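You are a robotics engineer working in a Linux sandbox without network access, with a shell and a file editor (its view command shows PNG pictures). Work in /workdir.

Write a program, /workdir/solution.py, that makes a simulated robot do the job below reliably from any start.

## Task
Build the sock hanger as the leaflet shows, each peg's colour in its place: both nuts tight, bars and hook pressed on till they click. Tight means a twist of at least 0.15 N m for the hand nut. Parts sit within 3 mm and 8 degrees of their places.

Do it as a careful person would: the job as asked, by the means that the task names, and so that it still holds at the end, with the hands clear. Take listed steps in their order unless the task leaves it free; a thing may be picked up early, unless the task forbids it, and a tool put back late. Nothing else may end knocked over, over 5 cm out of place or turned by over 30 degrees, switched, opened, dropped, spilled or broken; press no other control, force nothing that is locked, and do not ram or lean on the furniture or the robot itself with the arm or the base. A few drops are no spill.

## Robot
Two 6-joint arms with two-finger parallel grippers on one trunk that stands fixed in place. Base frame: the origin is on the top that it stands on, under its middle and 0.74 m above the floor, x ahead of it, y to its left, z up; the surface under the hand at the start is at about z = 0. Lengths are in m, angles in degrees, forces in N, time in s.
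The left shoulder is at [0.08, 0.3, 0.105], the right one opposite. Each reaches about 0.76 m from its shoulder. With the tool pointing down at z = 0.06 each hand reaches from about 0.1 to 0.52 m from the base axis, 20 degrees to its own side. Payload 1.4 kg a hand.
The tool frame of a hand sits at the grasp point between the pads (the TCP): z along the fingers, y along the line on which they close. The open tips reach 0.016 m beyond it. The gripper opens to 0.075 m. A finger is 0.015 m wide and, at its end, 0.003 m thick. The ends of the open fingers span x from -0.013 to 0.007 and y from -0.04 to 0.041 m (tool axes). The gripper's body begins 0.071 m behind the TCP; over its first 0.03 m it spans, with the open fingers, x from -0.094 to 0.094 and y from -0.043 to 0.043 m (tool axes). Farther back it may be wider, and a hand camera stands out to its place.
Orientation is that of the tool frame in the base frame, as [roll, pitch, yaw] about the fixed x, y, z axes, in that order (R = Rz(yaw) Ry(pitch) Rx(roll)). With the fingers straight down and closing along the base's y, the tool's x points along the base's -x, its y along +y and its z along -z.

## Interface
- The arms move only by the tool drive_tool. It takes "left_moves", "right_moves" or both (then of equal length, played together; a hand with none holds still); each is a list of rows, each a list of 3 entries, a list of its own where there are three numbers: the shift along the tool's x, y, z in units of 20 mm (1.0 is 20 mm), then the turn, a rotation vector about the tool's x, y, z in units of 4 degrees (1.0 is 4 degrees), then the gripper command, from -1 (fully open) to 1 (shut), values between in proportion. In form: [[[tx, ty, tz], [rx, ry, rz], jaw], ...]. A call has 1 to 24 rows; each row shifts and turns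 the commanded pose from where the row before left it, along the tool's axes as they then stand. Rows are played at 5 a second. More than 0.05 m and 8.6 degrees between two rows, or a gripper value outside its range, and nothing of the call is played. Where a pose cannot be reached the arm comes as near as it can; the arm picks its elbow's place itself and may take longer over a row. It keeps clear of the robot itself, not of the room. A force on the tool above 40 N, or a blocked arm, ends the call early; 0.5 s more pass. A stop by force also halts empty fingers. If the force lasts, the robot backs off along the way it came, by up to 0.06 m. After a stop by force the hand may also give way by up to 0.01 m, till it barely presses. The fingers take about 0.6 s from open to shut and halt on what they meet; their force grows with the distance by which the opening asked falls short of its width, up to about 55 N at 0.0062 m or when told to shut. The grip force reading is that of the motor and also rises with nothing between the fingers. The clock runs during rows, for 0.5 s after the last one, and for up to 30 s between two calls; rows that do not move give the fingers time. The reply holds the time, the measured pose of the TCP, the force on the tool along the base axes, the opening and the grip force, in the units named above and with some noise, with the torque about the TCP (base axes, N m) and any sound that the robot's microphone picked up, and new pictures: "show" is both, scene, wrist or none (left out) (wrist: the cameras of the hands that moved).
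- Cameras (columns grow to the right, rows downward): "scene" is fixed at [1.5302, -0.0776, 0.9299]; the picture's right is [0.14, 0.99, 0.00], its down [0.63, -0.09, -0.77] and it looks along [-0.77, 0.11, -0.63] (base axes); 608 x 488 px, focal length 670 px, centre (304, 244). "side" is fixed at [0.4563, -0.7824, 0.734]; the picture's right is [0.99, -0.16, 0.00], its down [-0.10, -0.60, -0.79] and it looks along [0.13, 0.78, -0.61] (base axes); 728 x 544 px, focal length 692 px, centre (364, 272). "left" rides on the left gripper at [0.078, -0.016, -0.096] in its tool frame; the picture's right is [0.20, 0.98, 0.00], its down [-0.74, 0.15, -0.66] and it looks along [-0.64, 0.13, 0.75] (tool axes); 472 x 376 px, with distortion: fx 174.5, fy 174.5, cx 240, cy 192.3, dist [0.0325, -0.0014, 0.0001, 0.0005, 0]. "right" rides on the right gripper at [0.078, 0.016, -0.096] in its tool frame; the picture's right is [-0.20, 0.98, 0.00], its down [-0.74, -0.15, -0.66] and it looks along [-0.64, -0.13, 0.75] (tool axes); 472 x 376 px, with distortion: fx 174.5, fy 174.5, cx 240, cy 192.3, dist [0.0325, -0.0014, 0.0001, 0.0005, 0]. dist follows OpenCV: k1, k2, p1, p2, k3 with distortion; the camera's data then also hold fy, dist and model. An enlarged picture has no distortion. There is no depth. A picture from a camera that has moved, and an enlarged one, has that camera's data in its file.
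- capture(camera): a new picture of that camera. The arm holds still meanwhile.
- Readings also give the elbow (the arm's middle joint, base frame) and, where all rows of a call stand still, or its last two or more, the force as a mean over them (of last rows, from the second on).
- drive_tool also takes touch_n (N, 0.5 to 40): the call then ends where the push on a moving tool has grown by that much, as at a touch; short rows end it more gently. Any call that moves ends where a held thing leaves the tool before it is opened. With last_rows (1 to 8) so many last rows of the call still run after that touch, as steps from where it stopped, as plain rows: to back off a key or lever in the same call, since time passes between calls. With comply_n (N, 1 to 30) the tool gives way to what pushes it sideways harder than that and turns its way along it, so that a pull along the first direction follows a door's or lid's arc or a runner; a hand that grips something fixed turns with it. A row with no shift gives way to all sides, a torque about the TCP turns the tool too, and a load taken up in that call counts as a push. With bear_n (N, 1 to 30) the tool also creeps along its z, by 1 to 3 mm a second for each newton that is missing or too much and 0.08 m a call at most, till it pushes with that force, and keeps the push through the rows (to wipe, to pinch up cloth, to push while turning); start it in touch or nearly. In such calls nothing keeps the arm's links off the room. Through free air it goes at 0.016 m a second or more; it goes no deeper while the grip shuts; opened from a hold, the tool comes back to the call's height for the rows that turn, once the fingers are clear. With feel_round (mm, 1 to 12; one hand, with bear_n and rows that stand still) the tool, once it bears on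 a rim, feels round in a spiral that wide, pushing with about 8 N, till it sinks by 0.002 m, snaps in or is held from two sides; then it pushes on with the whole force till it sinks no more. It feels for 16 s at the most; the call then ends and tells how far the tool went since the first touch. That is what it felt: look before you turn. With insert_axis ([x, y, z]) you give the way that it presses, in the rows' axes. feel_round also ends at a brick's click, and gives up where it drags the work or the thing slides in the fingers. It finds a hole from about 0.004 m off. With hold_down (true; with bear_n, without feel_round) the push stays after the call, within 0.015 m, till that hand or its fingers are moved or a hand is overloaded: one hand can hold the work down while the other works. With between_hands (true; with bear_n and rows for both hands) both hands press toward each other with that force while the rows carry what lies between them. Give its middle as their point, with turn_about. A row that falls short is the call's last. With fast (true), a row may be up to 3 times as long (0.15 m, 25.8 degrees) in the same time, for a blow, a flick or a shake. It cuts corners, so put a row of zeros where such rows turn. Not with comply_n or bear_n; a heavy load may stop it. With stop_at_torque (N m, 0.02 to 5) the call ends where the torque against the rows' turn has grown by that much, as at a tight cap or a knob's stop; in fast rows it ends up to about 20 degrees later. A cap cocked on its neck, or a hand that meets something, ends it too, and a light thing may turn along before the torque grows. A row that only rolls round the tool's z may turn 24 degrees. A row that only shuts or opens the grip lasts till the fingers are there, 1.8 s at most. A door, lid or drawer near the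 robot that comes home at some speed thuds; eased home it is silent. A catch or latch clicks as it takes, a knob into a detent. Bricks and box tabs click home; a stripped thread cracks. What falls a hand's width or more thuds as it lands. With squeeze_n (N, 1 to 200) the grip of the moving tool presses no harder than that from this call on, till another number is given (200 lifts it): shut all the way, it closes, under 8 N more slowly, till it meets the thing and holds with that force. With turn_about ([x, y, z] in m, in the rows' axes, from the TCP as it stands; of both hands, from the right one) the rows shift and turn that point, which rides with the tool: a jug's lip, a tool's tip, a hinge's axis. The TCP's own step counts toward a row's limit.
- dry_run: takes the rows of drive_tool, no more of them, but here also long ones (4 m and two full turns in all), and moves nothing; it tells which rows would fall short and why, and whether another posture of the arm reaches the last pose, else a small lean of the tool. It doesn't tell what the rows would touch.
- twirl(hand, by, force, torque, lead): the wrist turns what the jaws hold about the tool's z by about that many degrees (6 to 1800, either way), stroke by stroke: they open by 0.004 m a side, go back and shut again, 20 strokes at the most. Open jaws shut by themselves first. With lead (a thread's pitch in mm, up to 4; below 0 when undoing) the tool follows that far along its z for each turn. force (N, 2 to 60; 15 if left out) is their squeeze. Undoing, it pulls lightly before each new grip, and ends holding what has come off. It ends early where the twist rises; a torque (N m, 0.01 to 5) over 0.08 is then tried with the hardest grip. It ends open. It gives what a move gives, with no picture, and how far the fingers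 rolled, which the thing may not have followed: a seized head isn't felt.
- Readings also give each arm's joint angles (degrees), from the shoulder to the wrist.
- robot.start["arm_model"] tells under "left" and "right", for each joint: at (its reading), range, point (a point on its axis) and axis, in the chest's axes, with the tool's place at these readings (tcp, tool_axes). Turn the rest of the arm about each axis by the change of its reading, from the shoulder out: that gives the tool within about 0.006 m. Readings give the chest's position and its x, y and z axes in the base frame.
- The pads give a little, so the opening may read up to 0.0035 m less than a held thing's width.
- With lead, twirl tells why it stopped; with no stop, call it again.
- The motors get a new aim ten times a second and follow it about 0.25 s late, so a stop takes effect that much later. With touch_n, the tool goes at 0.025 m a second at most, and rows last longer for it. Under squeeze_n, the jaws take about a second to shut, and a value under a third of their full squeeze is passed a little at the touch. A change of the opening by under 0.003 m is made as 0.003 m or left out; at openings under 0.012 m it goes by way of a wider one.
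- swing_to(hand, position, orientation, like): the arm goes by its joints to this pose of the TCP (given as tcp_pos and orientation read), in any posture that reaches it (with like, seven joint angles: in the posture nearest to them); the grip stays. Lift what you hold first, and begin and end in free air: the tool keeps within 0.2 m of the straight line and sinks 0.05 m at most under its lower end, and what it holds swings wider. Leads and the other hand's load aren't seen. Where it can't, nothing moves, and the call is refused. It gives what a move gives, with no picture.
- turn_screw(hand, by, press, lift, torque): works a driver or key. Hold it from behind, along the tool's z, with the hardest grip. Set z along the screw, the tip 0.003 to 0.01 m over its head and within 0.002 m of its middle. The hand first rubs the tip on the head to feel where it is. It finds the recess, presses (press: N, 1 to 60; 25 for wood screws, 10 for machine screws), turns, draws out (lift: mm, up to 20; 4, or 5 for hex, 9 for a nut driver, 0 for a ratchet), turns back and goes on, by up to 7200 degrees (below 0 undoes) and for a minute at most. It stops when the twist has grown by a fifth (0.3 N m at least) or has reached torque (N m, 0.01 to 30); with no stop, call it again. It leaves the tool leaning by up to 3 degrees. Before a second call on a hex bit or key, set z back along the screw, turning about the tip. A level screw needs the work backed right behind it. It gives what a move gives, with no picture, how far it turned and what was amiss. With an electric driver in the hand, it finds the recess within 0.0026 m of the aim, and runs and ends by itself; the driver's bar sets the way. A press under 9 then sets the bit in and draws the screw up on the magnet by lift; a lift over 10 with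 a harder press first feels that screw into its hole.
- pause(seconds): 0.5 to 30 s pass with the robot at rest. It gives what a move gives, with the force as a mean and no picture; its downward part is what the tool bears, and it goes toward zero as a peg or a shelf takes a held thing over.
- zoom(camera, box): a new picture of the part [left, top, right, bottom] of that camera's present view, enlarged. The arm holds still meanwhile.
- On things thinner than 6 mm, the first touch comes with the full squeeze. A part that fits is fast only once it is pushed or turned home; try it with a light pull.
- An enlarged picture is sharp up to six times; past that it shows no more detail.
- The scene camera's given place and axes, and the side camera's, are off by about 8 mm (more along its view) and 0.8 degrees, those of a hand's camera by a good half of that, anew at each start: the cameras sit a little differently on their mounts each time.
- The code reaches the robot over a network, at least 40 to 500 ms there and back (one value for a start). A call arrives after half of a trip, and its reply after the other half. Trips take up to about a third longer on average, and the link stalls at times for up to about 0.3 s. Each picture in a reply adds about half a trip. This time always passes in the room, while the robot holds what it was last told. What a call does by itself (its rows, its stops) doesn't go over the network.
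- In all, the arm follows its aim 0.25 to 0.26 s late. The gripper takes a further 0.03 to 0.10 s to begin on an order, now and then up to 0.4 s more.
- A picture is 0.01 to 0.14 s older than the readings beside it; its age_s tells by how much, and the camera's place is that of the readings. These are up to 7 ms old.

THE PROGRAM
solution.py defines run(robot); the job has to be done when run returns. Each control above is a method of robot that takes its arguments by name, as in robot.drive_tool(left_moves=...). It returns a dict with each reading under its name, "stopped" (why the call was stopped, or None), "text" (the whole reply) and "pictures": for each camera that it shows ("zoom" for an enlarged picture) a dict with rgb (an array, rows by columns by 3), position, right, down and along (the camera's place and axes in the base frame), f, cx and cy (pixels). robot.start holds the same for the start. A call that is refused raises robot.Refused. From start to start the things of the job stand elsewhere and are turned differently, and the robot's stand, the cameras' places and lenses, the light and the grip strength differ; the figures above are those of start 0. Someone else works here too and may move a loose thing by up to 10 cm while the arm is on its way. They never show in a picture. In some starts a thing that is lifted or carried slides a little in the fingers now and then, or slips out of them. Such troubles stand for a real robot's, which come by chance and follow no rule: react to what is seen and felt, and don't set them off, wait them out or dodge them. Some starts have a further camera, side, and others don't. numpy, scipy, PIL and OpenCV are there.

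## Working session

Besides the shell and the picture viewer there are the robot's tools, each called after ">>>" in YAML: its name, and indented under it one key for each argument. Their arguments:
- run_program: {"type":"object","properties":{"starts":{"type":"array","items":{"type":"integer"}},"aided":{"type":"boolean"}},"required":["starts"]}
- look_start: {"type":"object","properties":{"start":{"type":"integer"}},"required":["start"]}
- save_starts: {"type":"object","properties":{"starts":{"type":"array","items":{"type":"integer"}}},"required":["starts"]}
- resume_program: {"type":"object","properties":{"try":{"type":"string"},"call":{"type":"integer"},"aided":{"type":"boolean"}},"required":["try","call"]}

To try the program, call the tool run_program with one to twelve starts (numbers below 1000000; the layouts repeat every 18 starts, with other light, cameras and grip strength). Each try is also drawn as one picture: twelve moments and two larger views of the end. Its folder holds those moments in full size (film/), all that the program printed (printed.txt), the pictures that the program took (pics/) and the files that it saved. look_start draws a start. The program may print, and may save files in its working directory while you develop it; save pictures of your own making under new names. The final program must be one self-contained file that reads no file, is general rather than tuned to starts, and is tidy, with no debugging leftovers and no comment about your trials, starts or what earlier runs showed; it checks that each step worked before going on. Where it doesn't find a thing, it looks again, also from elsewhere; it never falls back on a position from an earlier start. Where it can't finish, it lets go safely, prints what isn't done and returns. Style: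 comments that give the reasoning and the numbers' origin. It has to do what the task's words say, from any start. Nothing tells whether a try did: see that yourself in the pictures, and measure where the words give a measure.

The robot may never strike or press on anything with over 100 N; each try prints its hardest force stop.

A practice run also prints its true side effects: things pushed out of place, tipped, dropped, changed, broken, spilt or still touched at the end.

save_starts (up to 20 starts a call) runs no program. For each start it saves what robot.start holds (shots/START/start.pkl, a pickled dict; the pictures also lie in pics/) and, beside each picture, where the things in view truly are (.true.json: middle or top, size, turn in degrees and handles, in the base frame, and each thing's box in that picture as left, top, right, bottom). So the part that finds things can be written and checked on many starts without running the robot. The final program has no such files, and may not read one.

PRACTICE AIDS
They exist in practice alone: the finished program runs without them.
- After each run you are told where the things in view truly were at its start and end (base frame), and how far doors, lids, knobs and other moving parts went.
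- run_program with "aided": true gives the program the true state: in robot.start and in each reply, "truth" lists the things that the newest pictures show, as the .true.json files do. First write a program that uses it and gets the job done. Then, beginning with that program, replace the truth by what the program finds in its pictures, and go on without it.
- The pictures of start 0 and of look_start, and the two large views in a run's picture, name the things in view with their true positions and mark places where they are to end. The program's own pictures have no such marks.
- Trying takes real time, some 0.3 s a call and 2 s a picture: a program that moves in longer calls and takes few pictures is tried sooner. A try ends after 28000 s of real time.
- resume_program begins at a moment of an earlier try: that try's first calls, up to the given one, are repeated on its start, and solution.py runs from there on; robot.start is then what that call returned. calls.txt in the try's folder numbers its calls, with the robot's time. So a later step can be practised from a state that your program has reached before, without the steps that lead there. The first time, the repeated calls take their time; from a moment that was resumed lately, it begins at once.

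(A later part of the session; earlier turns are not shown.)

View /workdir/view/m90.png

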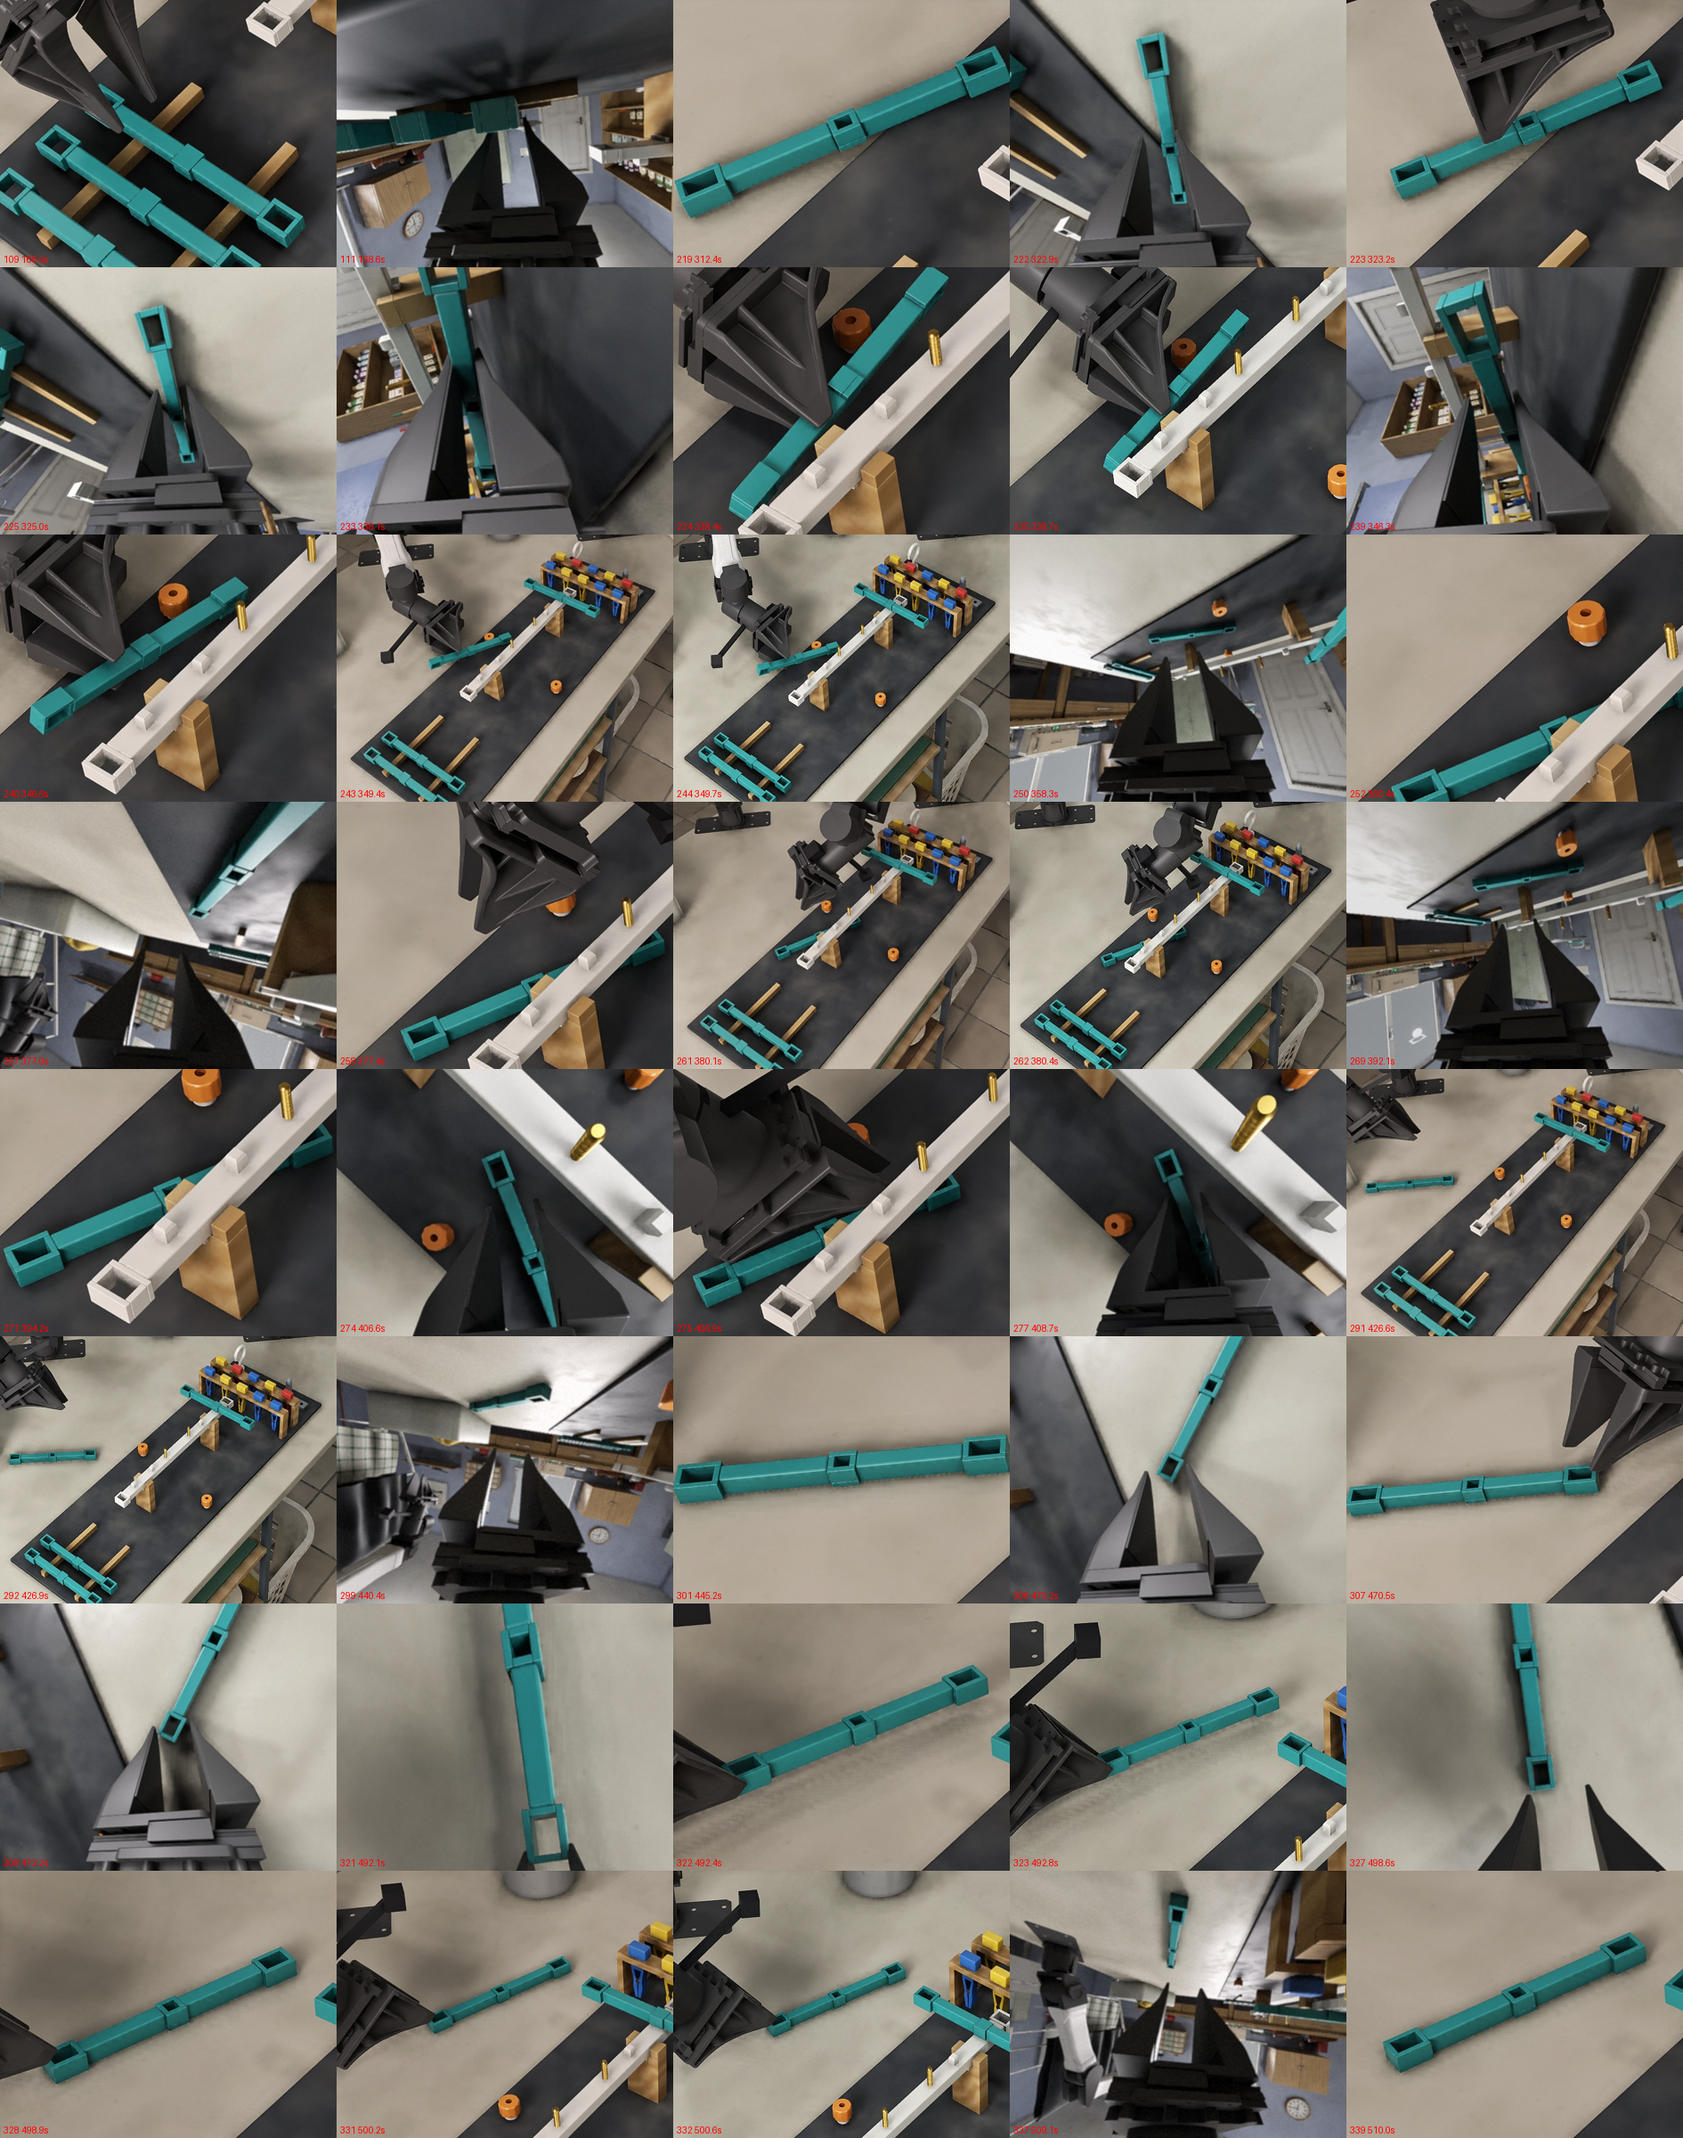

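```bash
cd /workdir && cat src/80_handling.py
```

```text
# ---------------------------------------------------------------- taking and placing

def opening_for(width):
    return max(width + 14 * MM, 0.02)


class Hold:
    """A way to hold a part, in the part's frame: the tool's pose once the jaws are shut (T), while they are
    open (reach) and, unless it comes from above, before it goes in (hover); and the part's width there."""

    def __init__(self, T, width, cost=0.0, reach=None, hover=None):
        self.T, self.width, self.cost, self.hover = T, width, cost, hover
        self.reach, self.opening = T if reach is None else reach, opening_for(width)


def fingertip(point, heading, tilt):
    """The tool's pose that has the fingers' lowest corner at this point (mm)."""
    return pose(pointing(heading * DEG, tilt * DEG), point * MM) @ shift(-6 * MM, 0, -TIP * MM)


def grasp(point, heading, tilt):
    """Steep fingers cover more of a part when their corner lies back a little, flat ones when it lies ahead."""
    return fingertip(point + rot_z(heading * DEG)[:, 0] * 0.2 * (tilt - 45), heading, tilt)


def places(x, y, z, turns=(0, 180)):
    return [pose(rot_z(turn * DEG), np.array([x, y, z]) * MM) for turn in turns]


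def holds(point, width, headings, cost=0.0, askew=(0,), tilts=range(11, 72, 3)):
    """Holds at a point of a part. Coming a little askew adds to the reach; the jaws then turn the part."""
    return [Hold(grasp(point, h, t), width * MM, cost + 0.03 * abs(t - 35) + 0.15 * abs(a), grasp(point, h + a, t))
            for h in headings for a in askew for t in tilts]


def leaflet_holds():
    """Holds on the board's top edge, with the fingers slanting along it. The hand's camera then hangs only
    3 mm behind the board, so the hand comes rolled away from it and straightens as it goes down.
    Where the arm is too short for a wide approach, a narrower one will do."""
    out = []
    for tilt, x, (roll, height) in itertools.product(range(38, 76, 3), range(-40, 71, 10), ((25, 55), (15, 40))):
        T = pose(pointing(0, tilt * DEG), np.array([x, -BOARD / 2, LEAFLET_SLOPE - 12]) * MM)
        hover = shift(z=height * MM) @ T @ pose(rot_y(-10 * DEG) @ rot_z(-roll * DEG))
        cost = 0.02 * abs(x) + 0.02 * abs(tilt - 56) + 0.2 * max(0, x - 40)  # held far off its middle, it may swing
        out.append(Hold(LEAFLET_BOARD @ T, BOARD * MM, cost + 2 * (roll < 25), hover=LEAFLET_BOARD @ hover))
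        out[-1].opening = 0.045
    return out


def bar_holds():
    """Beside the hub, so that the fingers stay clear of the spine, or by an eye where the arm is too short
    for that. With flat fingers on an eye, the hand's camera looks along the bar and can't see the hub."""
    out = []
    for side, (y, width, askew) in itertools.product((-1, 1), ((26, 12.9, 6), (37, 12.9, 6), (48, 12.9, 6), (85, 19.7, 18))):
        for tilts, cost in ((range(11, 51, 3), y / 60), (range(53, 72, 3), y / 60 + 1.5 * (y > BAR_EYE))):
            out += holds(np.array([0, side * y, 2]), width, [-side * 90], cost, range(-askew, askew + 1, 3), tilts)
    return out


def peg_holds():
    """The flatter the fingers, the more a pull on them bends the wrist. That can wedge a peg in its slot
    if it tips the peg across its width, where it has least play."""
    point, askew = np.array([0, 0, 2]), (0, -5, 5)
    narrow = holds(point, 13.7, (-90, 90), askew=askew)
    for hold in narrow:
        hold.cost += 0.6 * max(0.0, 121 - lean_of(hold.T) / DEG)
    return narrow + holds(point, 23.6, (0, 180), askew=askew, tilts=range(11, 81, 3))


def round_holds(floor, width, headings=range(0, 360, 10)):
    return holds(np.array([0, 0, floor]), width, headings)


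HOLDS = {'bar': bar_holds(), 'post': round_holds(22, 15), 'nut': round_holds(8, 22), 'leaflet': leaflet_holds(),
         'hook': round_holds(4, 22, [h + turn for h in (0, 180) for turn in range(-30, 31, 10)]),
         **dict.fromkeys(COLOURS, peg_holds())}
PRESS_HOLDS = {'bar': [Hold(grasp(np.array([0, 0, 5]), heading, tilt), 17 * MM, 0.12 * abs(tilt))
                       for heading in (-90, 90) for tilt in range(-12, 66, 3)], 'hook': HOLDS['hook']}

# Where a fallen part can be pinched: a point (mm), the line along which the jaws close, and the width there.
ALL_ROUND = turns(2, np.arange(0, 180, 10) * DEG)[:, :, 0]
PINCHES = {'nut': [((0, 0, 15), line, 22) for line in ALL_ROUND] + [((0, 0, 11), UP, NUT_HEIGHT)],
           'post': [((0, 0, 30), line, 15) for line in ALL_ROUND],
           'hook': [((0, 0, 12), line, 22) for line in ALL_ROUND],
           'bar': [((0, y, 7), line, width) for y in (-85, -48, -26, 26, 48, 85)
                   for line, width in (((1, 0, 0), 19.7 if abs(y) > BAR_EYE else 12.9), (UP, BEAM))],
           **dict.fromkeys(COLOURS, [((0, 0, z), line, width)
                                     for z, thick, wide in ((10, 13.7, 23.6), (-13, 10.3, 17.3), (-42, 10.3, 13))
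                                     for line, width in (((1, 0, 0), thick), ((0, 1, 0), wide))])}


def fallen_holds(part, askew=(0,), tilts=range(-42, 67, 3)):
    """Holds from above on a part that lies anyhow, with the fingertips 2 mm off the ground."""
    up, out = part.world()[2, :3], []
    for (point, line, width), side in itertools.product(PINCHES[part.name], (-1, 1)):
        point, line = np.array(point) * MM, side * np.array(line)
        top, slant = unit(up - (up @ line) * line), abs(up @ line)
        tips = cube((0, 0, TIP * MM), (6 * MM, opening_for(width * MM) / 2, 0))
        for tilt in tilts if slant < 0.4 else ():
            T = pose(np.c_[np.cross(line, top), line, top] @ pointing(0, tilt * DEG), point) @ shift(z=(6 - TIP) * MM)
            T[:3, 3] += top * max(0.0, part.shape.lowest(up) + 2 * MM - (apply(T, tips) @ up).min())
            cost = 6 * slant + 0.02 * abs(tilt - 15) + 30 * np.linalg.norm(point - part.shape.middle)
            out += [Hold(T, width * MM, cost + 0.15 * abs(turn), pose(rot_exp(top * turn * DEG), point) @ shift(*-point) @ T)
                    for turn in askew]
    return out


NUT_OPENING = 0.034
APPROACH = 15 * MM
PROUD = {'bar': 7, 'nut': 10, 'hook': 9}  # mm; how far above its place a part may sit before it is driven home
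FAIR_COST = dict.fromkeys(COLOURS, 12)  # a dearer way is compared with ways that change the grip


class Push:
    """An arm that pushes what it grips straight down, at a point, and turns it back if it sits askew."""

    SINKING = 8 * MM  # the foam tray mostly gives way by this much at about 3 N, and then is firm

    def __init__(self, arm, point, askew):
        self.arm, self.start, self.point = arm, shift(*point), apply(inv(arm.hand.T), point)
        self.tool, self.force, self.snapped = pose(rot_z(-askew)) @ inv(self.start) @ arm.hand.T, 0.0, False
        self.most = arm.strength(arm.q, self.point)

    def sunk(self):
        return self.start[2, 3] - apply(self.arm.hand.T, self.point)[2]

    def to(self, force, rock=(0, 0, 0)):
        """Pushes with this force (N), leaning by a rotation vector, and listens for the click."""
        arm = self.arm
        sinking = np.clip(self.sunk(), 0, 2 * self.SINKING) if self.force > 3 < force else min(force / 4, 1) * self.SINKING
        self.force = min(force, self.most)
        arm.bear(self.force * UP, self.point)
        reply = arm.nudge(shift(z=-sinking) @ self.start @ pose(rot_exp(rock)) @ self.tool, free=False)
        self.snapped |= 'snap' in reply.get('heard', '')
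        say('  push', arm.side, round(self.force, 1), (apply(arm.hand.T, self.point) - self.start[:3, 3]) @ KIT[:3, :3] * 1e3, rot_log((arm.hand.T @ inv(self.tool))[:3, :3]) @ KIT[:3, :3] / DEG, arm.force, (arm.aim - arm.q) / DEG if arm.aim is not None else None)
        if reply['stopped']:
            self.most = max(15, 0.93 * self.force)

    def home(self, fast):
        """The least twist on a push fit makes it bind, so the hand rocks round as the force grows."""
        for step in range(28):
            if not self.snapped and not fast:
                self.to(min(7 + 3 * step, 11 + step), rot_z(2.4 * step)[:, 0] * 2 * DEG)
        while self.force > 4:
            self.to(max(4, self.force - 8))


class Station:
    """A pose of a part on a base frame, where it can be taken or left. It goes in straight down,
    first meets the base `entry` above that pose, and is let go `drop` above it."""

    def __init__(self, base, goal, entry=0.0, drop=0.0, cost=0.0, part=None):
        self.base, self.goal, self.entry, self.drop, self.cost, self.part = base, goal, entry, drop, cost, part
        self.rise = entry - drop + APPROACH

    def world(self):
        return self.base.world() @ shift(z=self.drop) @ self.goal


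def slid(load, shift_mm, turn_deg):
    """Covariance of a load's pose in the hand: it can slide and turn along the pads, but hardly across them."""
    rot = load.T[:3, :3].T
    rates = np.block([[rot, rot @ np.cross(np.eye(3), load.T[:3, 3]).T], [np.zeros((3, 3)), rot]])
    return rates @ spread((shift_mm, 0.5, shift_mm), (1, turn_deg, 1)) @ rates.T


def upright(part):
    return lean_of(part.world()) < 35 * DEG


def station_of(part):
    """A peg hangs deep in its slot, and whatever is up on the spine may sit on a stud."""
    if part.name in COLOURS and upright(part):
        deep = PEG_LENGTH - 7
    else:
        deep = 15 * (part.world()[2, 3] > 0.08 or part.name == 'leaflet')
    return Station(part.parent, part.T, deep * MM, part=part)


class Handling(Finder):
    def __init__(self, robot):
        super().__init__(robot)
        self.ends, self.fast = {}, set()  # where each part belongs, and which ones have been driven home
        self.leaflet_home = None  # where the leaflet belongs, while it is away

    # --- planning

    def strain(self, arm, tools):
        """A cost for working at the first of some poses and passing the others, in batches. It grows near
        a joint's stop, and as the elbow straightens: under some 27 degrees the arm scatters and quivers."""
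        joints = arm.joints(tools)
        margins = np.maximum(arm.kin.margin(joints), 1e-9)
        margin = np.minimum(margins[..., 0], margins.min(-1) + 4 * DEG)
        cost = (6 * DEG / margin) ** 2 + (38 * DEG / crook(joints).min(-1)) ** 4
        possible = margins > 1e-9
        for point in arm.extremes:
            possible &= tools[..., 2, :3] @ point + tools[..., 2, 3] > 0
        return np.where(possible.all(-1), cost, np.inf)

    def room_for(self, part, T):
        """The gap between a part, if it were at T, and the other loose things."""
        return min(thing.shape.gap(apply(inv(thing.world()) @ T, SKINS[part.name])).min()
                   for thing in self.things if thing not in (part, self.tray))

    def full_strain(self, arm, station, hold, moved=()):
        """The same for one hold at one station, with a cost for coming near things."""
        T = station.world()
        tool = T @ (hold.reach if station.part else hold.T)
        tools = np.array([tool, arm.hover(tool) if hold.hover is None else T @ hold.hover, shift(z=station.rise) @ tool])
        cost = self.strain(arm, tools)
        if cost == math.inf or (station.part and station.part.shape.gap(apply(hold.T, arm.skin(hold.width + 4 * MM))).min() < MM):
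            return math.inf
        if station.part and not np.allclose(hold.reach, hold.T) and self.room_for(station.part, tool @ inv(hold.T)) < 8 * MM:
            return math.inf  # as the jaws turn the part, it would sweep a neighbour away
        ignore = ([station.part] if station.part else list(moved)) + self.other(arm).bodies()
        gaps = self.gaps(arm, arm.joints(tools), hold.opening, ignore, reach=0.015).min(0)
        if gaps.min() <= 0 or self.gaps(arm, arm.joints(tools[:1]), hold.width, ignore, reach=MM).min() <= 0:
            return math.inf
        # The hand's body and camera, far from the TCP, stray more than the fingers do.
        return cost + max(4 * MM / gaps.min(), 7 * MM / gaps[:len(arm.palm_skin)].min()) ** 2

    def plan(self, parts, ends, holds, relays=(), arms=None):
        """The cheapest way to bring one of the parts to one of the ends, with up to two changes of grip at
        the relays. Returns its cost and its first leg: arm, start, hold and end. Gaps take long to work out,
        so this is done only along the way that looks best so far."""
        stations = [station_of(part) for part in parts] + ends + list(relays)
        kinds = np.repeat([0, 1, 2], [len(parts), len(ends), len(relays)])
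        grips = list(itertools.product(arms or self.arms, holds))
        Ts = np.array([station.world() for station in stations])[:, None]
        tools = np.where(kinds[:, None, None, None], Ts @ [hold.T for hold in holds], Ts @ [hold.reach for hold in holds])
        cost = np.hstack([self.strain(arm, tools[:, :, None]) + 0.1 for arm in arms or self.arms]).astype(np.float32)
        # A peg that is held by its legs goes into nothing.
        cost[np.ix_([s.entry > 0 and not s.part for s in stations], [hold.T[2, 3] < 0 for _, hold in grips])] = np.inf
        of_station, of_grip = (np.array(costs, np.float32) for costs in ([s.cost for s in stations], [h.cost for _, h in grips]))
        sure = set()
        while len(sure) < 4000:
            to_go, legs = np.where(kinds == 1, of_station, np.inf), []
            for _ in range(3 if len(relays) else 1):
                leaving = cost + to_go[:, None]
                taking = cost + (leaving.min(0) + of_grip)
                legs.append((taking.min(1), taking.argmin(1), leaving.argmin(0)))
                to_go = np.where(kinds == 2, legs[-1][0] + of_station, np.inf)
            total, last, at = min((leg[0][i], count, i) for count, leg in enumerate(legs) for i in range(len(parts)))
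            if total == math.inf:
                break
            way = []
            for _, grip, end in legs[last::-1]:
                way += [(at, grip[at]), (end[grip[at]], grip[at])]
                at = way[-1][0]
            if sure.issuperset(way):
                arm, hold = grips[way[0][1]]
                say('plan', parts[0].name, round(total, 1), len(sure), [(grips[g][0].side, (pose_step(self.tray.T, stations[i].world())[:3] * 1e3).round().tolist(), tilt(inv(KIT) @ stations[i].world() @ grips[g][1].T)[:2], round(crook(grips[g][0].joints(shift(z=stations[i].rise) @ stations[i].world() @ (grips[g][1].reach if stations[i].part else grips[g][1].T))) / DEG)) for i, g in way])
                return total, arm, stations[way[0][0]], hold, stations[way[1][0]]
            for i, grip in set(way) - sure:
                cost[i, grip] = self.full_strain(grips[grip][0], stations[i], grips[grip][1], parts * (len(parts) == 1))
            sure.update(way)
        return (math.inf,)

    def spots(self, name, rot, cost=2.5, lift=0.0):
        """Places, free and open from above, for a part with these axes, turned every way: on the mat and,
        a little dearer, on the bare table where the leaflet stood."""
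        rest, ways = pose(rot, (lift - SHAPES[name].lowest(rot[2])) * UP), range(0, 360, 30)
< truncated lines 265-390 >
... = [part] + (holders or [self.tray] * pressed)
        for part.cov, attempts in ((firm, 1), (loose, 2 if pressed else 4)):
            fit = self.look(arm, cube(point, 0.045), free, part, cameras, pressed, attempts)
            if not pressed and not fit.shows(part, 0.75, fit.views[0]):
                fit = fit.insist(part, [firm] + 4 * [loose])
            if fit.agrees() and fit.shows(part, 0.6):
                return fit
            fit.undo()
        raise Trouble(f'the {part} is not seen in the hand')

    def eased(self, arm, T):
        """The tool's pose that has the load at T. A peg's tip has so much play that the peg may lean
        about it, if that eases the arm."""
        if arm.load.name not in COLOURS:
            return self.carrying(arm, T)
        tip, axis = shift(z=-PEG_LENGTH * MM), arm.load.T[1, :3]
        leans = np.array([0, -1, 1, -2, 2, -3, 3, -4, 4, -5, 5, -6, 6])
        tools = np.array([self.carrying(arm, T @ tip @ pose(rot_exp(axis * lean * DEG)) @ inv(tip)) for lean in leans])
        return tools[np.argmin(self.strain(arm, tools[:, None]) + (leans / (1.5 + abs(axis[0]))) ** 2)]

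    def enter(self, arm, end):
        """Lowers the load a little way into its place. Each move scatters by about as much as the
        parts have play, so it may take some tries. The arm is so soft that a miss does no harm,
        and a look shows by how much it missed."""
        part, base, aside, mark = arm.load, end.base, np.zeros(2), np.zeros(2)
        tip = -PEG_LENGTH * MM * UP * (part.name in COLOURS)
        mouth = apply(base.world() @ end.goal, 0.5 * end.entry * UP)
        shallow = end.entry - end.drop < 0.01
        deep = 6 * MM if shallow else 3.5 * MM  # a part that is let go less far in can tip off

        def over(height):
            """The load keeps the lean that it needs at 7 mm and above."""
            T = self.eased(arm, base.world() @ shift(*aside + mark, end.entry + max(height, 7 * MM)) @ end.goal)
            return shift(*base.world()[:3, 2] * min(height - 7 * MM, 0)) @ T

        def stands():
            return apply(inv(base.world()) @ part.world(), tip) - apply(end.goal, tip) - end.entry * UP

        def peck(cameras):
            """Where the load is seen to get. The joints trail by about as much as it is to go in, so the aim is
            lowered till the hand has come down, and again if the load is seen to stick near the mouth."""
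            for depth in (7, 10, 12, 15) if shallow else (7, 11, 15):
                arm.nudge(over(-depth * MM), free=False)
                if stands()[2] < -3.5 * MM or depth == 15:
                    say('  read', stands() * 1e3)
                    fit = self.watch(arm, base, mouth, cameras=cameras, pressed=True)
                    seen = stands()
                    say('  peck', depth, 'seen', seen * 1e3, pose_step(base.world() @ end.goal, part.world())[3:] / DEG, 'base', pose_step(fit.priors[-1], fit.free[-1].T) * MMD)
                    fit.undo()
                    if not -deep < seen[2] < -0.7 * MM:
                        break
            return seen

        self.travel(arm, over(APPROACH))
        self.keep(self.watch(arm, base, mouth, 2.5, cameras=1 + (part.name == 'bar')))  # the hand's camera sees a bar end on
        if end.entry == 0:
            return arm.slide(over(-MM), 0.3, free=False)
        for attempt in range(18):
            # A view can be off by 2 mm, so later tries use all cameras, and their mark spirals outward.
            cameras, mark = 1 + (attempt > 0), 0.65 * MM * math.sqrt(max(attempt - 2, 0)) * rot_z(2.4 * attempt)[:2, 0]
            arm.nudge(over(7 * MM))
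            if attempt % 4 == 1 or attempt == 0 or part.name in COLOURS:
                self.keep(self.watch(arm, base, mouth, cameras=cameras))
            say('  over', stands() * 1e3, 'aside', aside * 1e3, 'roll', round(rot_log(self.spine.T[:3, :3])[0] / DEG, 1), 'crook', round(crook(arm.q) / DEG))
            seen = peck(cameras)
            if seen[2] < 0.5 * MM - deep:
                break
            aside -= np.clip(seen[:2] - mark, -3 * MM, 3 * MM) * max(0.6 - 0.1 * attempt, 0.3)
        else:
            raise Trouble(f'the {part} did not go in')
        if not shallow:
            T = self.carrying(arm, end.world())
            arm.slide(T if arm.kin.margin(arm.joints(T)) > 0 else self.eased(arm, end.world()), 0.3, free=False)
        say('  down', pose_step(base.world() @ end.goal, part.world()) * MMD, arm.force)

    def leave(self, arm, end):
        """Sets the load in its place, lets it go and looks at it."""
        part = arm.load
        self.enter(arm, end)
        self.detach(arm, end.base)
        part.T = end.goal.copy()
        self.back_off(arm, opening_for(arm.held + 2 * MM))
        self.check(arm, part)

    def back_off(self, arm, opening):
        """Opens and rises; drawing back too, unless the hand's camera would then catch on something."""
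        arm.bear()
        arm.set_jaws(max(opening, arm.width))
        ways = [arm.hover(arm.hand.T, back * MM) for back in (8, 3, -2, -7)]
        gaps = [self.gaps(arm, arm.line(arm.hand.T, T)[1:], arm.width, reach=6 * MM).min() for T in ways]
        with contextlib.suppress(Trouble):
            arm.slide(ways[np.argmax(np.array(gaps) - 0.3 * MM * np.arange(len(ways)))])

    def check(self, arm, part):
        """Looks whether a part that was just let go sits about where it is thought to."""
        loose = [self.spine] if self.spine in part.chain() else []
        part.cov = spread((1, 1, 4), 1.5) if loose else standing(1.5, 2) if lean_of(part.T) < DEG else spread(2, 4)
        self.spine.cov = spine_doubt(part)
        fit = self.look(arm, cube(apply(part.world(), part.shape.middle), 0.06), [part] + loose, part)
        say(part.name, pose_step(fit.priors[-1 - len(loose)], part.T) * MMD, 'spine', pose_step(shift(z=.088), self.spine.T) * MMD)
        if not self.keep(fit, part):
            raise Trouble(f'the {part} is not where it was left')

    def sits(self, part, end):
        """Whether a part is at an end: nuts and push fits stay up on their mates till they are driven home."""
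        miss = pose_step(end.base.world() @ end.goal, part.world())
        if part.name == 'nut':
            miss[3:] = lean_of(inv(end.base.world()) @ part.world()), 0, 0
        slack = 3 * MM if end.entry else 8 * MM  # the task allows 3 mm and 8 degrees; on the mat it matters less
        level = -4 * MM < miss[2] < PROUD.get(part.name, 3) * MM
        return level and np.hypot(*miss[:2]) < slack and np.linalg.norm(miss[3:]) < 8 * DEG

    # --- mishaps

    def lower(self, arm):
        """Lowers whatever the hand still holds till it touches, so that it can be let go. The joints' friction
        can pass for a touch, so a stop counts only where something is known to be near."""
        with contextlib.suppress(Trouble):
            for _ in range(8 if arm.load else 0):
                T = arm.load.world()
                arm.slide(shift(z=-T[2, 3] - arm.load.shape.lowest(T[2, :3])) @ arm.hand.T, 0.3, free=False, touch_n=6)
                if self.gaps(arm, arm.joints()[None], arm.width, load=arm.load).min() < 6 * MM:
                    break
        if arm.load is not None:
            self.detach(arm, ROOM)

    def unload(self, arm, start=None):
        """Draws the load clear of things and leaves it where it can be taken anew, if need be just as it
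        hangs or as it lay before. Returns whether it was then seen there."""
        part = arm.load
        back = [Station(start.base, start.goal)] if start and start.entry == 0 else []
        try:
            for _ in range(5):
                if self.gaps(arm, arm.joints()[None], arm.width, load=part).min() < 6 * MM:
                    arm.slide(arm.raised(arm.hand.T, 0.015), 0.3)
            level = [station for station in back if lean_of(station.goal) < DEG]
            self.leave(arm, self.easiest(arm, level + self.relays(part.name)))
            return True
        except Trouble as trouble:
            trouble.report()
            say('TROUBLE2', trouble)
        with contextlib.suppress(Trouble):
            if arm.load is not None:
                rots = [(inv(self.tray.T) @ thing.world())[:3, :3] for thing in [part] + back]
                spot = self.easiest(arm, back + [spot for rot in rots for spot in self.spots(part.name, rot)])
                self.travel(arm, self.carrying(arm, shift(z=APPROACH) @ spot.world()))
        self.lower(arm)
        self.back_off(arm, opening_for(arm.held + 0.01))
        return False

    def relocate(self, part):
        """Finds a part anew; it may be in its place, or part of the way in."""
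        heights = np.arange(PROUD.get(part.name, 1)) * MM
        seats = [(end.base, shift(z=height) @ end.goal) for end in self.ends[part] for height in heights]
        self.refind(part, seats + [(part.parent, part.T)])

    def bring(self, parts, ends):
        """Brings one of the parts to one of the ends, whatever goes wrong on the way, and returns it."""
        begun = []
        for _ in range(24):
            for part, end in itertools.product(parts, ends):
                if self.sits(part, end):
                    part.T, part.parent, self.ends[part] = inv(end.base.world()) @ part.world(), end.base, ends
                    return part
            way = self.way(begun, ends) or self.way([part for part in parts if part not in begun], ends)
            if not way:
                raise Trouble(f'neither arm can take the {parts[0]} to its place')
            arm, start, hold, end = way
            part = start.part
            begun, self.ends[part] = [part], ends
            try:
                self.rest(self.other(arm))
                self.take(arm, start, hold)
                self.leave(arm, end)
                if hold not in HOLDS[part.name] or (end in ends and not self.sits(part, end)):
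                    self.relocate(part)  # it may have toppled either way
            except Trouble as trouble:
                trouble.report()
                say('TROUBLE', trouble)
                hold.cost += 2  # so that the same mishap isn't met again and again
                if arm.load is None:
                    self.back_off(arm, hold.opening)
                    self.relocate(part)
                elif not self.unload(arm, start):
                    self.relocate(part)
        raise Trouble(f'the {parts[0]} did not get to its place')

    def restore(self, part):
        """Makes sure that a part which was brought to its place is still there."""
        self.relocate(part)
        self.bring([part], self.ends[part])

    # --- pressing

    def press_hold(self, arm, part, urge):
        """A hold in which the arm is at ease and, the more so the greater the urge, strong."""
        def merit(hold):
            strain = self.full_strain(arm, Station(part.parent, part.T, -APPROACH, part=part), hold)
            if strain == math.inf:
                return -strain
            return urge * arm.strength(arm.joints(part.world() @ hold.T), inv(hold.T)[:3, 3]) - strain - hold.cost

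        best, hold = best_of([(merit(hold), hold) for hold in PRESS_HOLDS[part.name]])
        if best == -math.inf:
            raise Trouble(f'the {arm.side} arm can\'t get at the {part} to press it')
        say('press', arm.side, part.name, tilt(hold.T)[:2], round(best, 1), arm.strength(arm.joints(part.world() @ hold.T), inv(hold.T)[:3, 3]), round(crook(arm.joints(part.world() @ hold.T)) / DEG))
        return hold

    def press(self, team, urge):
        """Each arm of a team pushes its part home till it snaps; meanwhile the other one bears down
        a little as a counterweight."""
        pushes, holds = {}, {arm: self.press_hold(arm, part, urge) for arm, part in team.items()}
        for arm in self.arms:
            if arm not in team:
                self.rest(arm)
        try:
            for arm, part in team.items():
                self.grip(arm, part, holds[arm])
                pushes[part] = Push(arm, apply(part.world(), 0.005 * UP), wrap(yaw_of(part.T), math.pi))
            for force in (1.5, 4):  # both arms sink the tray together, by steps
                for push in pushes.values():
                    push.to(force)
            for part, push in pushes.items():
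                push.home(part in self.fast)
            for force in (1.5, 0):
                for push in pushes.values():
                    push.to(force)
        finally:
            self.fast |= {part for part, push in pushes.items() if push.snapped}
            for arm in team:
                arm.bear()
                arm.set_jaws(holds[arm].opening)
            for arm in team:
                self.back_off(arm, holds[arm].opening)

    # --- turning

    def stroke(self, arm, nut, stud):
        """The longest clockwise stroke round a nut, as tool poses about the foot of its stud.
        The wrist can't stand upright this far out, so the slanting hand has to swing round the stud."""
        headings = math.degrees(math.atan2(*(stud - arm.kin.base)[1::-1])) + np.arange(90, -91, -3)
        best = []
        for tilt in range(45, 66, 4):
            tools = np.array([grasp(np.array([0, 0, PLATE + 11]), heading, tilt) for heading in headings])
            joints = arm.joints(shift(*stud) @ tools)
            free = (arm.kin.margin(joints) > 5 * DEG) & (crook(joints) > 42 * DEG)  # a straighter arm scatters in height
            if free.any():
                gaps = self.gaps(arm, joints[free], NUT_OPENING, [nut] + self.other(arm).bodies(), reach=0.012)
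                free[free] = gaps.min(1) > 4 * MM
            for run in np.split(np.arange(len(tools)), np.nonzero(np.diff(free))[0] + 1):
                if free[run[0]] and len(run) > len(best) + 1:
                    best = tools[run]
        return best

    def turn(self, arm, tools, squeeze, pace, **options):
        """One stroke: grips, turns, opens and swings back. Returns how far it turned, and whether the twist stopped it."""
        arm.settle(tools[0], 2 * MM, 4)
        arm.set_jaws(0, squeeze)
        if abs(arm.width - 0.0205) > 2.5 * MM:  # its head is 22 mm wide, and the pads give
            arm.set_jaws(NUT_OPENING)
            raise Trouble('the jaws did not close on the nut')
        start = arm.hand.T
        arm.bear(1.2 * UP)  # else the scatter in height could lift the light hanger off its cradle
        reply = arm.follow(arm.joints(tools @ inv(tools[0]) @ start), pace, free=False, **options)
        turned = -yaw_of(arm.hand.T @ inv(start))
        say('  turn', squeeze, round(turned / DEG), arm.width, reply['stopped'], [k for k in reply if k.startswith('stop')])
        arm.bear()
        arm.set_jaws(NUT_OPENING)
        arm.follow(arm.joints(tools[:max(2, round(turned / (3 * DEG)) + 1)][::-1]), 1.25)
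        return turned, 'the torque grew' in str(reply['stopped'])
```

```bash
cd /workdir && sed -n 260,392p src/80_handling.py
```

```text
    def spots(self, name, rot, cost=2.5, lift=0.0):
        """Places, free and open from above, for a part with these axes, turned every way: on the mat and,
        a little dearer, on the bare table where the leaflet stood."""
        rest, ways = pose(rot, (lift - SHAPES[name].lowest(rot[2])) * UP), range(0, 360, 30)
        Ts = np.array([T @ rest for x in range(-340, 341, 40) for y in range(-100, 101, 40) for T in places(x, y, MAT_TOP, ways)])
        outline = (SKINS[name] @ Ts[:, :3, :3].transpose(0, 2, 1) + Ts[:, None, :3, 3]) * (1, 1, 0)
        points = np.hstack([outline + 0.028 * UP, outline + 0.08 * UP])
        gap = np.min([thing.shape.gap(apply(inv(thing.world()) @ self.tray.T, points)).min(1)
                      for thing in self.things if thing.parent not in (arm.hand for arm in self.arms)], 0)
        on_mat = np.all(np.abs(outline[..., :2]) < (0.365, 0.122), (1, 2))
        out = [Station(self.tray, T, cost=cost) for T in Ts[(gap > 0.015) & on_mat]]
        if self.leaflet_home is not None:
            out += [Station(self.tray, inv(self.tray.T) @ self.leaflet_home @ T @ rest, cost=cost + 3)
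                    for x in range(-150, 151, 60) for y in (-70, -130) for T in places(x, y, 0, ways)]
        return out

    def relays(self, name):
        """Free places where a part can be left upright for another grip: a rack's slot, or anywhere on the mat."""
        if name not in COLOURS:
            return self.spots(name, np.eye(3))
        taken = [thing.T[:3, 3] for thing in self.things if thing.parent is self.tray and upright(thing)]
        return [Station(self.tray, seat @ turn, PEG_LENGTH * MM, 4 * MM, 6) for seat in SEATS[name] for turn in places(0, 0, 0)
                if np.linalg.norm(taken - seat[:3, 3], axis=1).min() > 0.02]

    def righting(self, part, ends):
        """A way to stand a fallen part up, perhaps after laying it where that is easier. Failing that, it is
        let go so far turned up that it topples onto its next face; or it is first fetched into the open."""
        T, holds = inv(self.tray.T) @ part.world(), fallen_holds(part)
        if not holds:
            return (math.inf,)
        lean = lean_of(T)
        axis = unit(np.cross(T[:3, 2 if 10 * DEG < lean < 150 * DEG else 0], UP))  # a bar is to roll about its length
        ends = ends + self.relays(part.name)
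        for angle, lift, cost in ((70, 13, 30), (60, 6, 40)):  # the more it is turned, the lower the hand's body hangs
            ends += self.spots(part.name, rot_exp(axis * min(angle * DEG, lean)) @ T[:3, :3], cost, lift * MM)
        lying = T[:3, :3] if abs(lean - 90 * DEG) < 12 * DEG else rot_exp(axis * (lean - 90 * DEG)) @ T[:3, :3]
        way = self.plan([part], ends, holds, self.spots(part.name, lying, 6, 2 * MM))
        if way[0] > 80:
            holds = fallen_holds(part, range(-36, 37, 12), range(-42, 67, 6))
            way = min(way, self.plan([part], self.spots(part.name, T[:3, :3], 70, 2 * MM)[::-7], holds), key=lambda way: way[0])
        return way

    def way(self, parts, ends):
        """The next leg for one of the parts (arm, start, hold and end), or nothing if there is none."""
        standing, way = [part for part in parts if upright(part)], (math.inf,)
        if standing:
            name = standing[0].name
            way = self.plan(standing, ends, HOLDS[name])
            if way[0] > FAIR_COST.get(name, 8):
                way = self.plan(standing, ends, HOLDS[name], self.relays(name))
        for part in parts:
            if len(way) == 1 and not (part in standing and station_of(part).entry):
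                way = self.righting(part, ends)
        return way[1:]

    def easiest(self, arm, stations):
        """The station at which the load, as it now is in the hand, can be left with least strain."""
        hold = Hold(inv(arm.load.T), arm.width)
        rough = self.strain(arm, np.reshape([station.world() @ hold.T for station in stations], (-1, 1, 4, 4)))
        likely = [stations[i] for i in np.argsort(rough + [station.cost for station in stations])[:100]]
        _, station = best_of([(-math.inf, None)] + [(-self.full_strain(arm, each, hold) - each.cost, each) for each in likely])
        if station is None:
            raise Trouble(f'there is no place to leave the {arm.load}')
        return station

    # --- taking

    def attach(self, arm, part, hold):
        """The pads centre the part and square it up; along their faces it stays as it lay."""
        miss = pose_step(part.world() @ hold.reach, arm.hand.T) * (1, 0, 1, 0, 1, 0)
        part.T, part.parent, arm.load, arm.held = inv(step_pose(hold.T, miss)), arm.hand, part, arm.width

    def detach(self, arm, parent):
        part, arm.load = arm.load, None
        part.T, part.parent = inv(parent.world()) @ part.world(), parent
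        arm.bear()

    def carrying(self, arm, T):
        """The tool's pose that has the load at T."""
        return T @ inv(arm.load.T)

    def grip(self, arm, part, hold, hard=True):
        """The part is found again from just above it, as it may have been moved meanwhile."""
        self.travel(arm, arm.hover(part.world() @ hold.reach), hold.opening)
        region = cube((part.world() @ hold.T)[:3, 3], 0.06)
        if part.parent is self.tray:
            free, part.cov = [part], spread((2, 2, 0.5), (0.3, 0.3, 1.5)) if lean_of(part.T) < 0.5 * DEG else spread(2, 3)
        else:  # a bar that is not yet pressed home can turn by some 3 degrees on its tenon
            free, part.cov, self.spine.cov = [part, self.spine], spread((0.3, 0.3, 0.8), (1, 1, 2)), spine_doubt()
        if not self.keep(self.look(arm, region, free, part), part):
            raise Trouble(f'the {part} is not where it was')
        T = part.world() @ hold.reach
        arm.slide(arm.raised(T, 5 * MM))
        self.keep(self.look(arm, region, attempts=2))
        arm.settle(T)
        say('  grip', (arm.hand.T - T)[:3, 3] @ KIT[:3, :3] * 1e3)
        arm.set_jaws(0, 7)  # slowly at first, or a long part that the jaws turn is flung round
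        if hard:
            arm.set_jaws(0, 200)
        if not -4.2 * MM < arm.width - hold.width < 3 * MM:  # the pads give by up to 3.5 mm
            raise Trouble(f'the jaws did not close on the {part}')

    def take(self, arm, start, hold):
        """A peg can wedge in its slot and take the tray along. So it is drawn out in a grip so light that it
        can turn between the pads, and by stages; if the hand stays behind, it is let down again."""
        part, stages = start.part, (0.018, 0.036) if start.entry > 0.03 else ()
        self.grip(arm, part, hold, hard=not stages)
        self.attach(arm, part, hold)
        T = arm.hand.T
        for height in stages:
            arm.slide(shift(z=height) @ T)
            say('  lift', height, (arm.hand.T - T)[:3, 3] @ KIT[:3, :3] * 1e3, pose_step(T, arm.hand.T)[3:] / DEG, arm.force)
            if np.linalg.norm(pose_step(T, arm.hand.T)[3:]) > 4 * DEG:
                arm.slide(T, 0.3, free=False)
                self.detach(arm, start.base)
                raise Trouble(f'the {part} sticks in its slot')
        arm.slide(shift(z=start.rise) @ T if start.entry else arm.raised(T, start.rise))
        if stages:
            arm.set_jaws(0, 200)

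    # --- placing

    def watch(self, arm, base, point, doubt=1.0, cameras=1, pressed=False):
        """Finds the load in the hand, and the hand against what is to take it."""
        part, holders = arm.load, base.chain()[:-2]
        base.cov = spread(0.2, (0.1, 0.1, 0.25))
        self.spine.cov = spine_doubt(part) + pressed * spread((0, 0, 1.4), (1, 0.25, 0))
        self.tray.cov = spread((0.2, 0.2, 1.4), 0.05)
        firm, loose = spread(doubt, doubt), slid(part, 5, 9) + spread(1, 1)
        free = [part] + (holders or [self.tray] * pressed)
        for part.cov, attempts in ((firm, 1), (loose, 2 if pressed else 4)):
            fit = self.look(arm, cube(point, 0.045), free, part, cameras, pressed, attempts)
```

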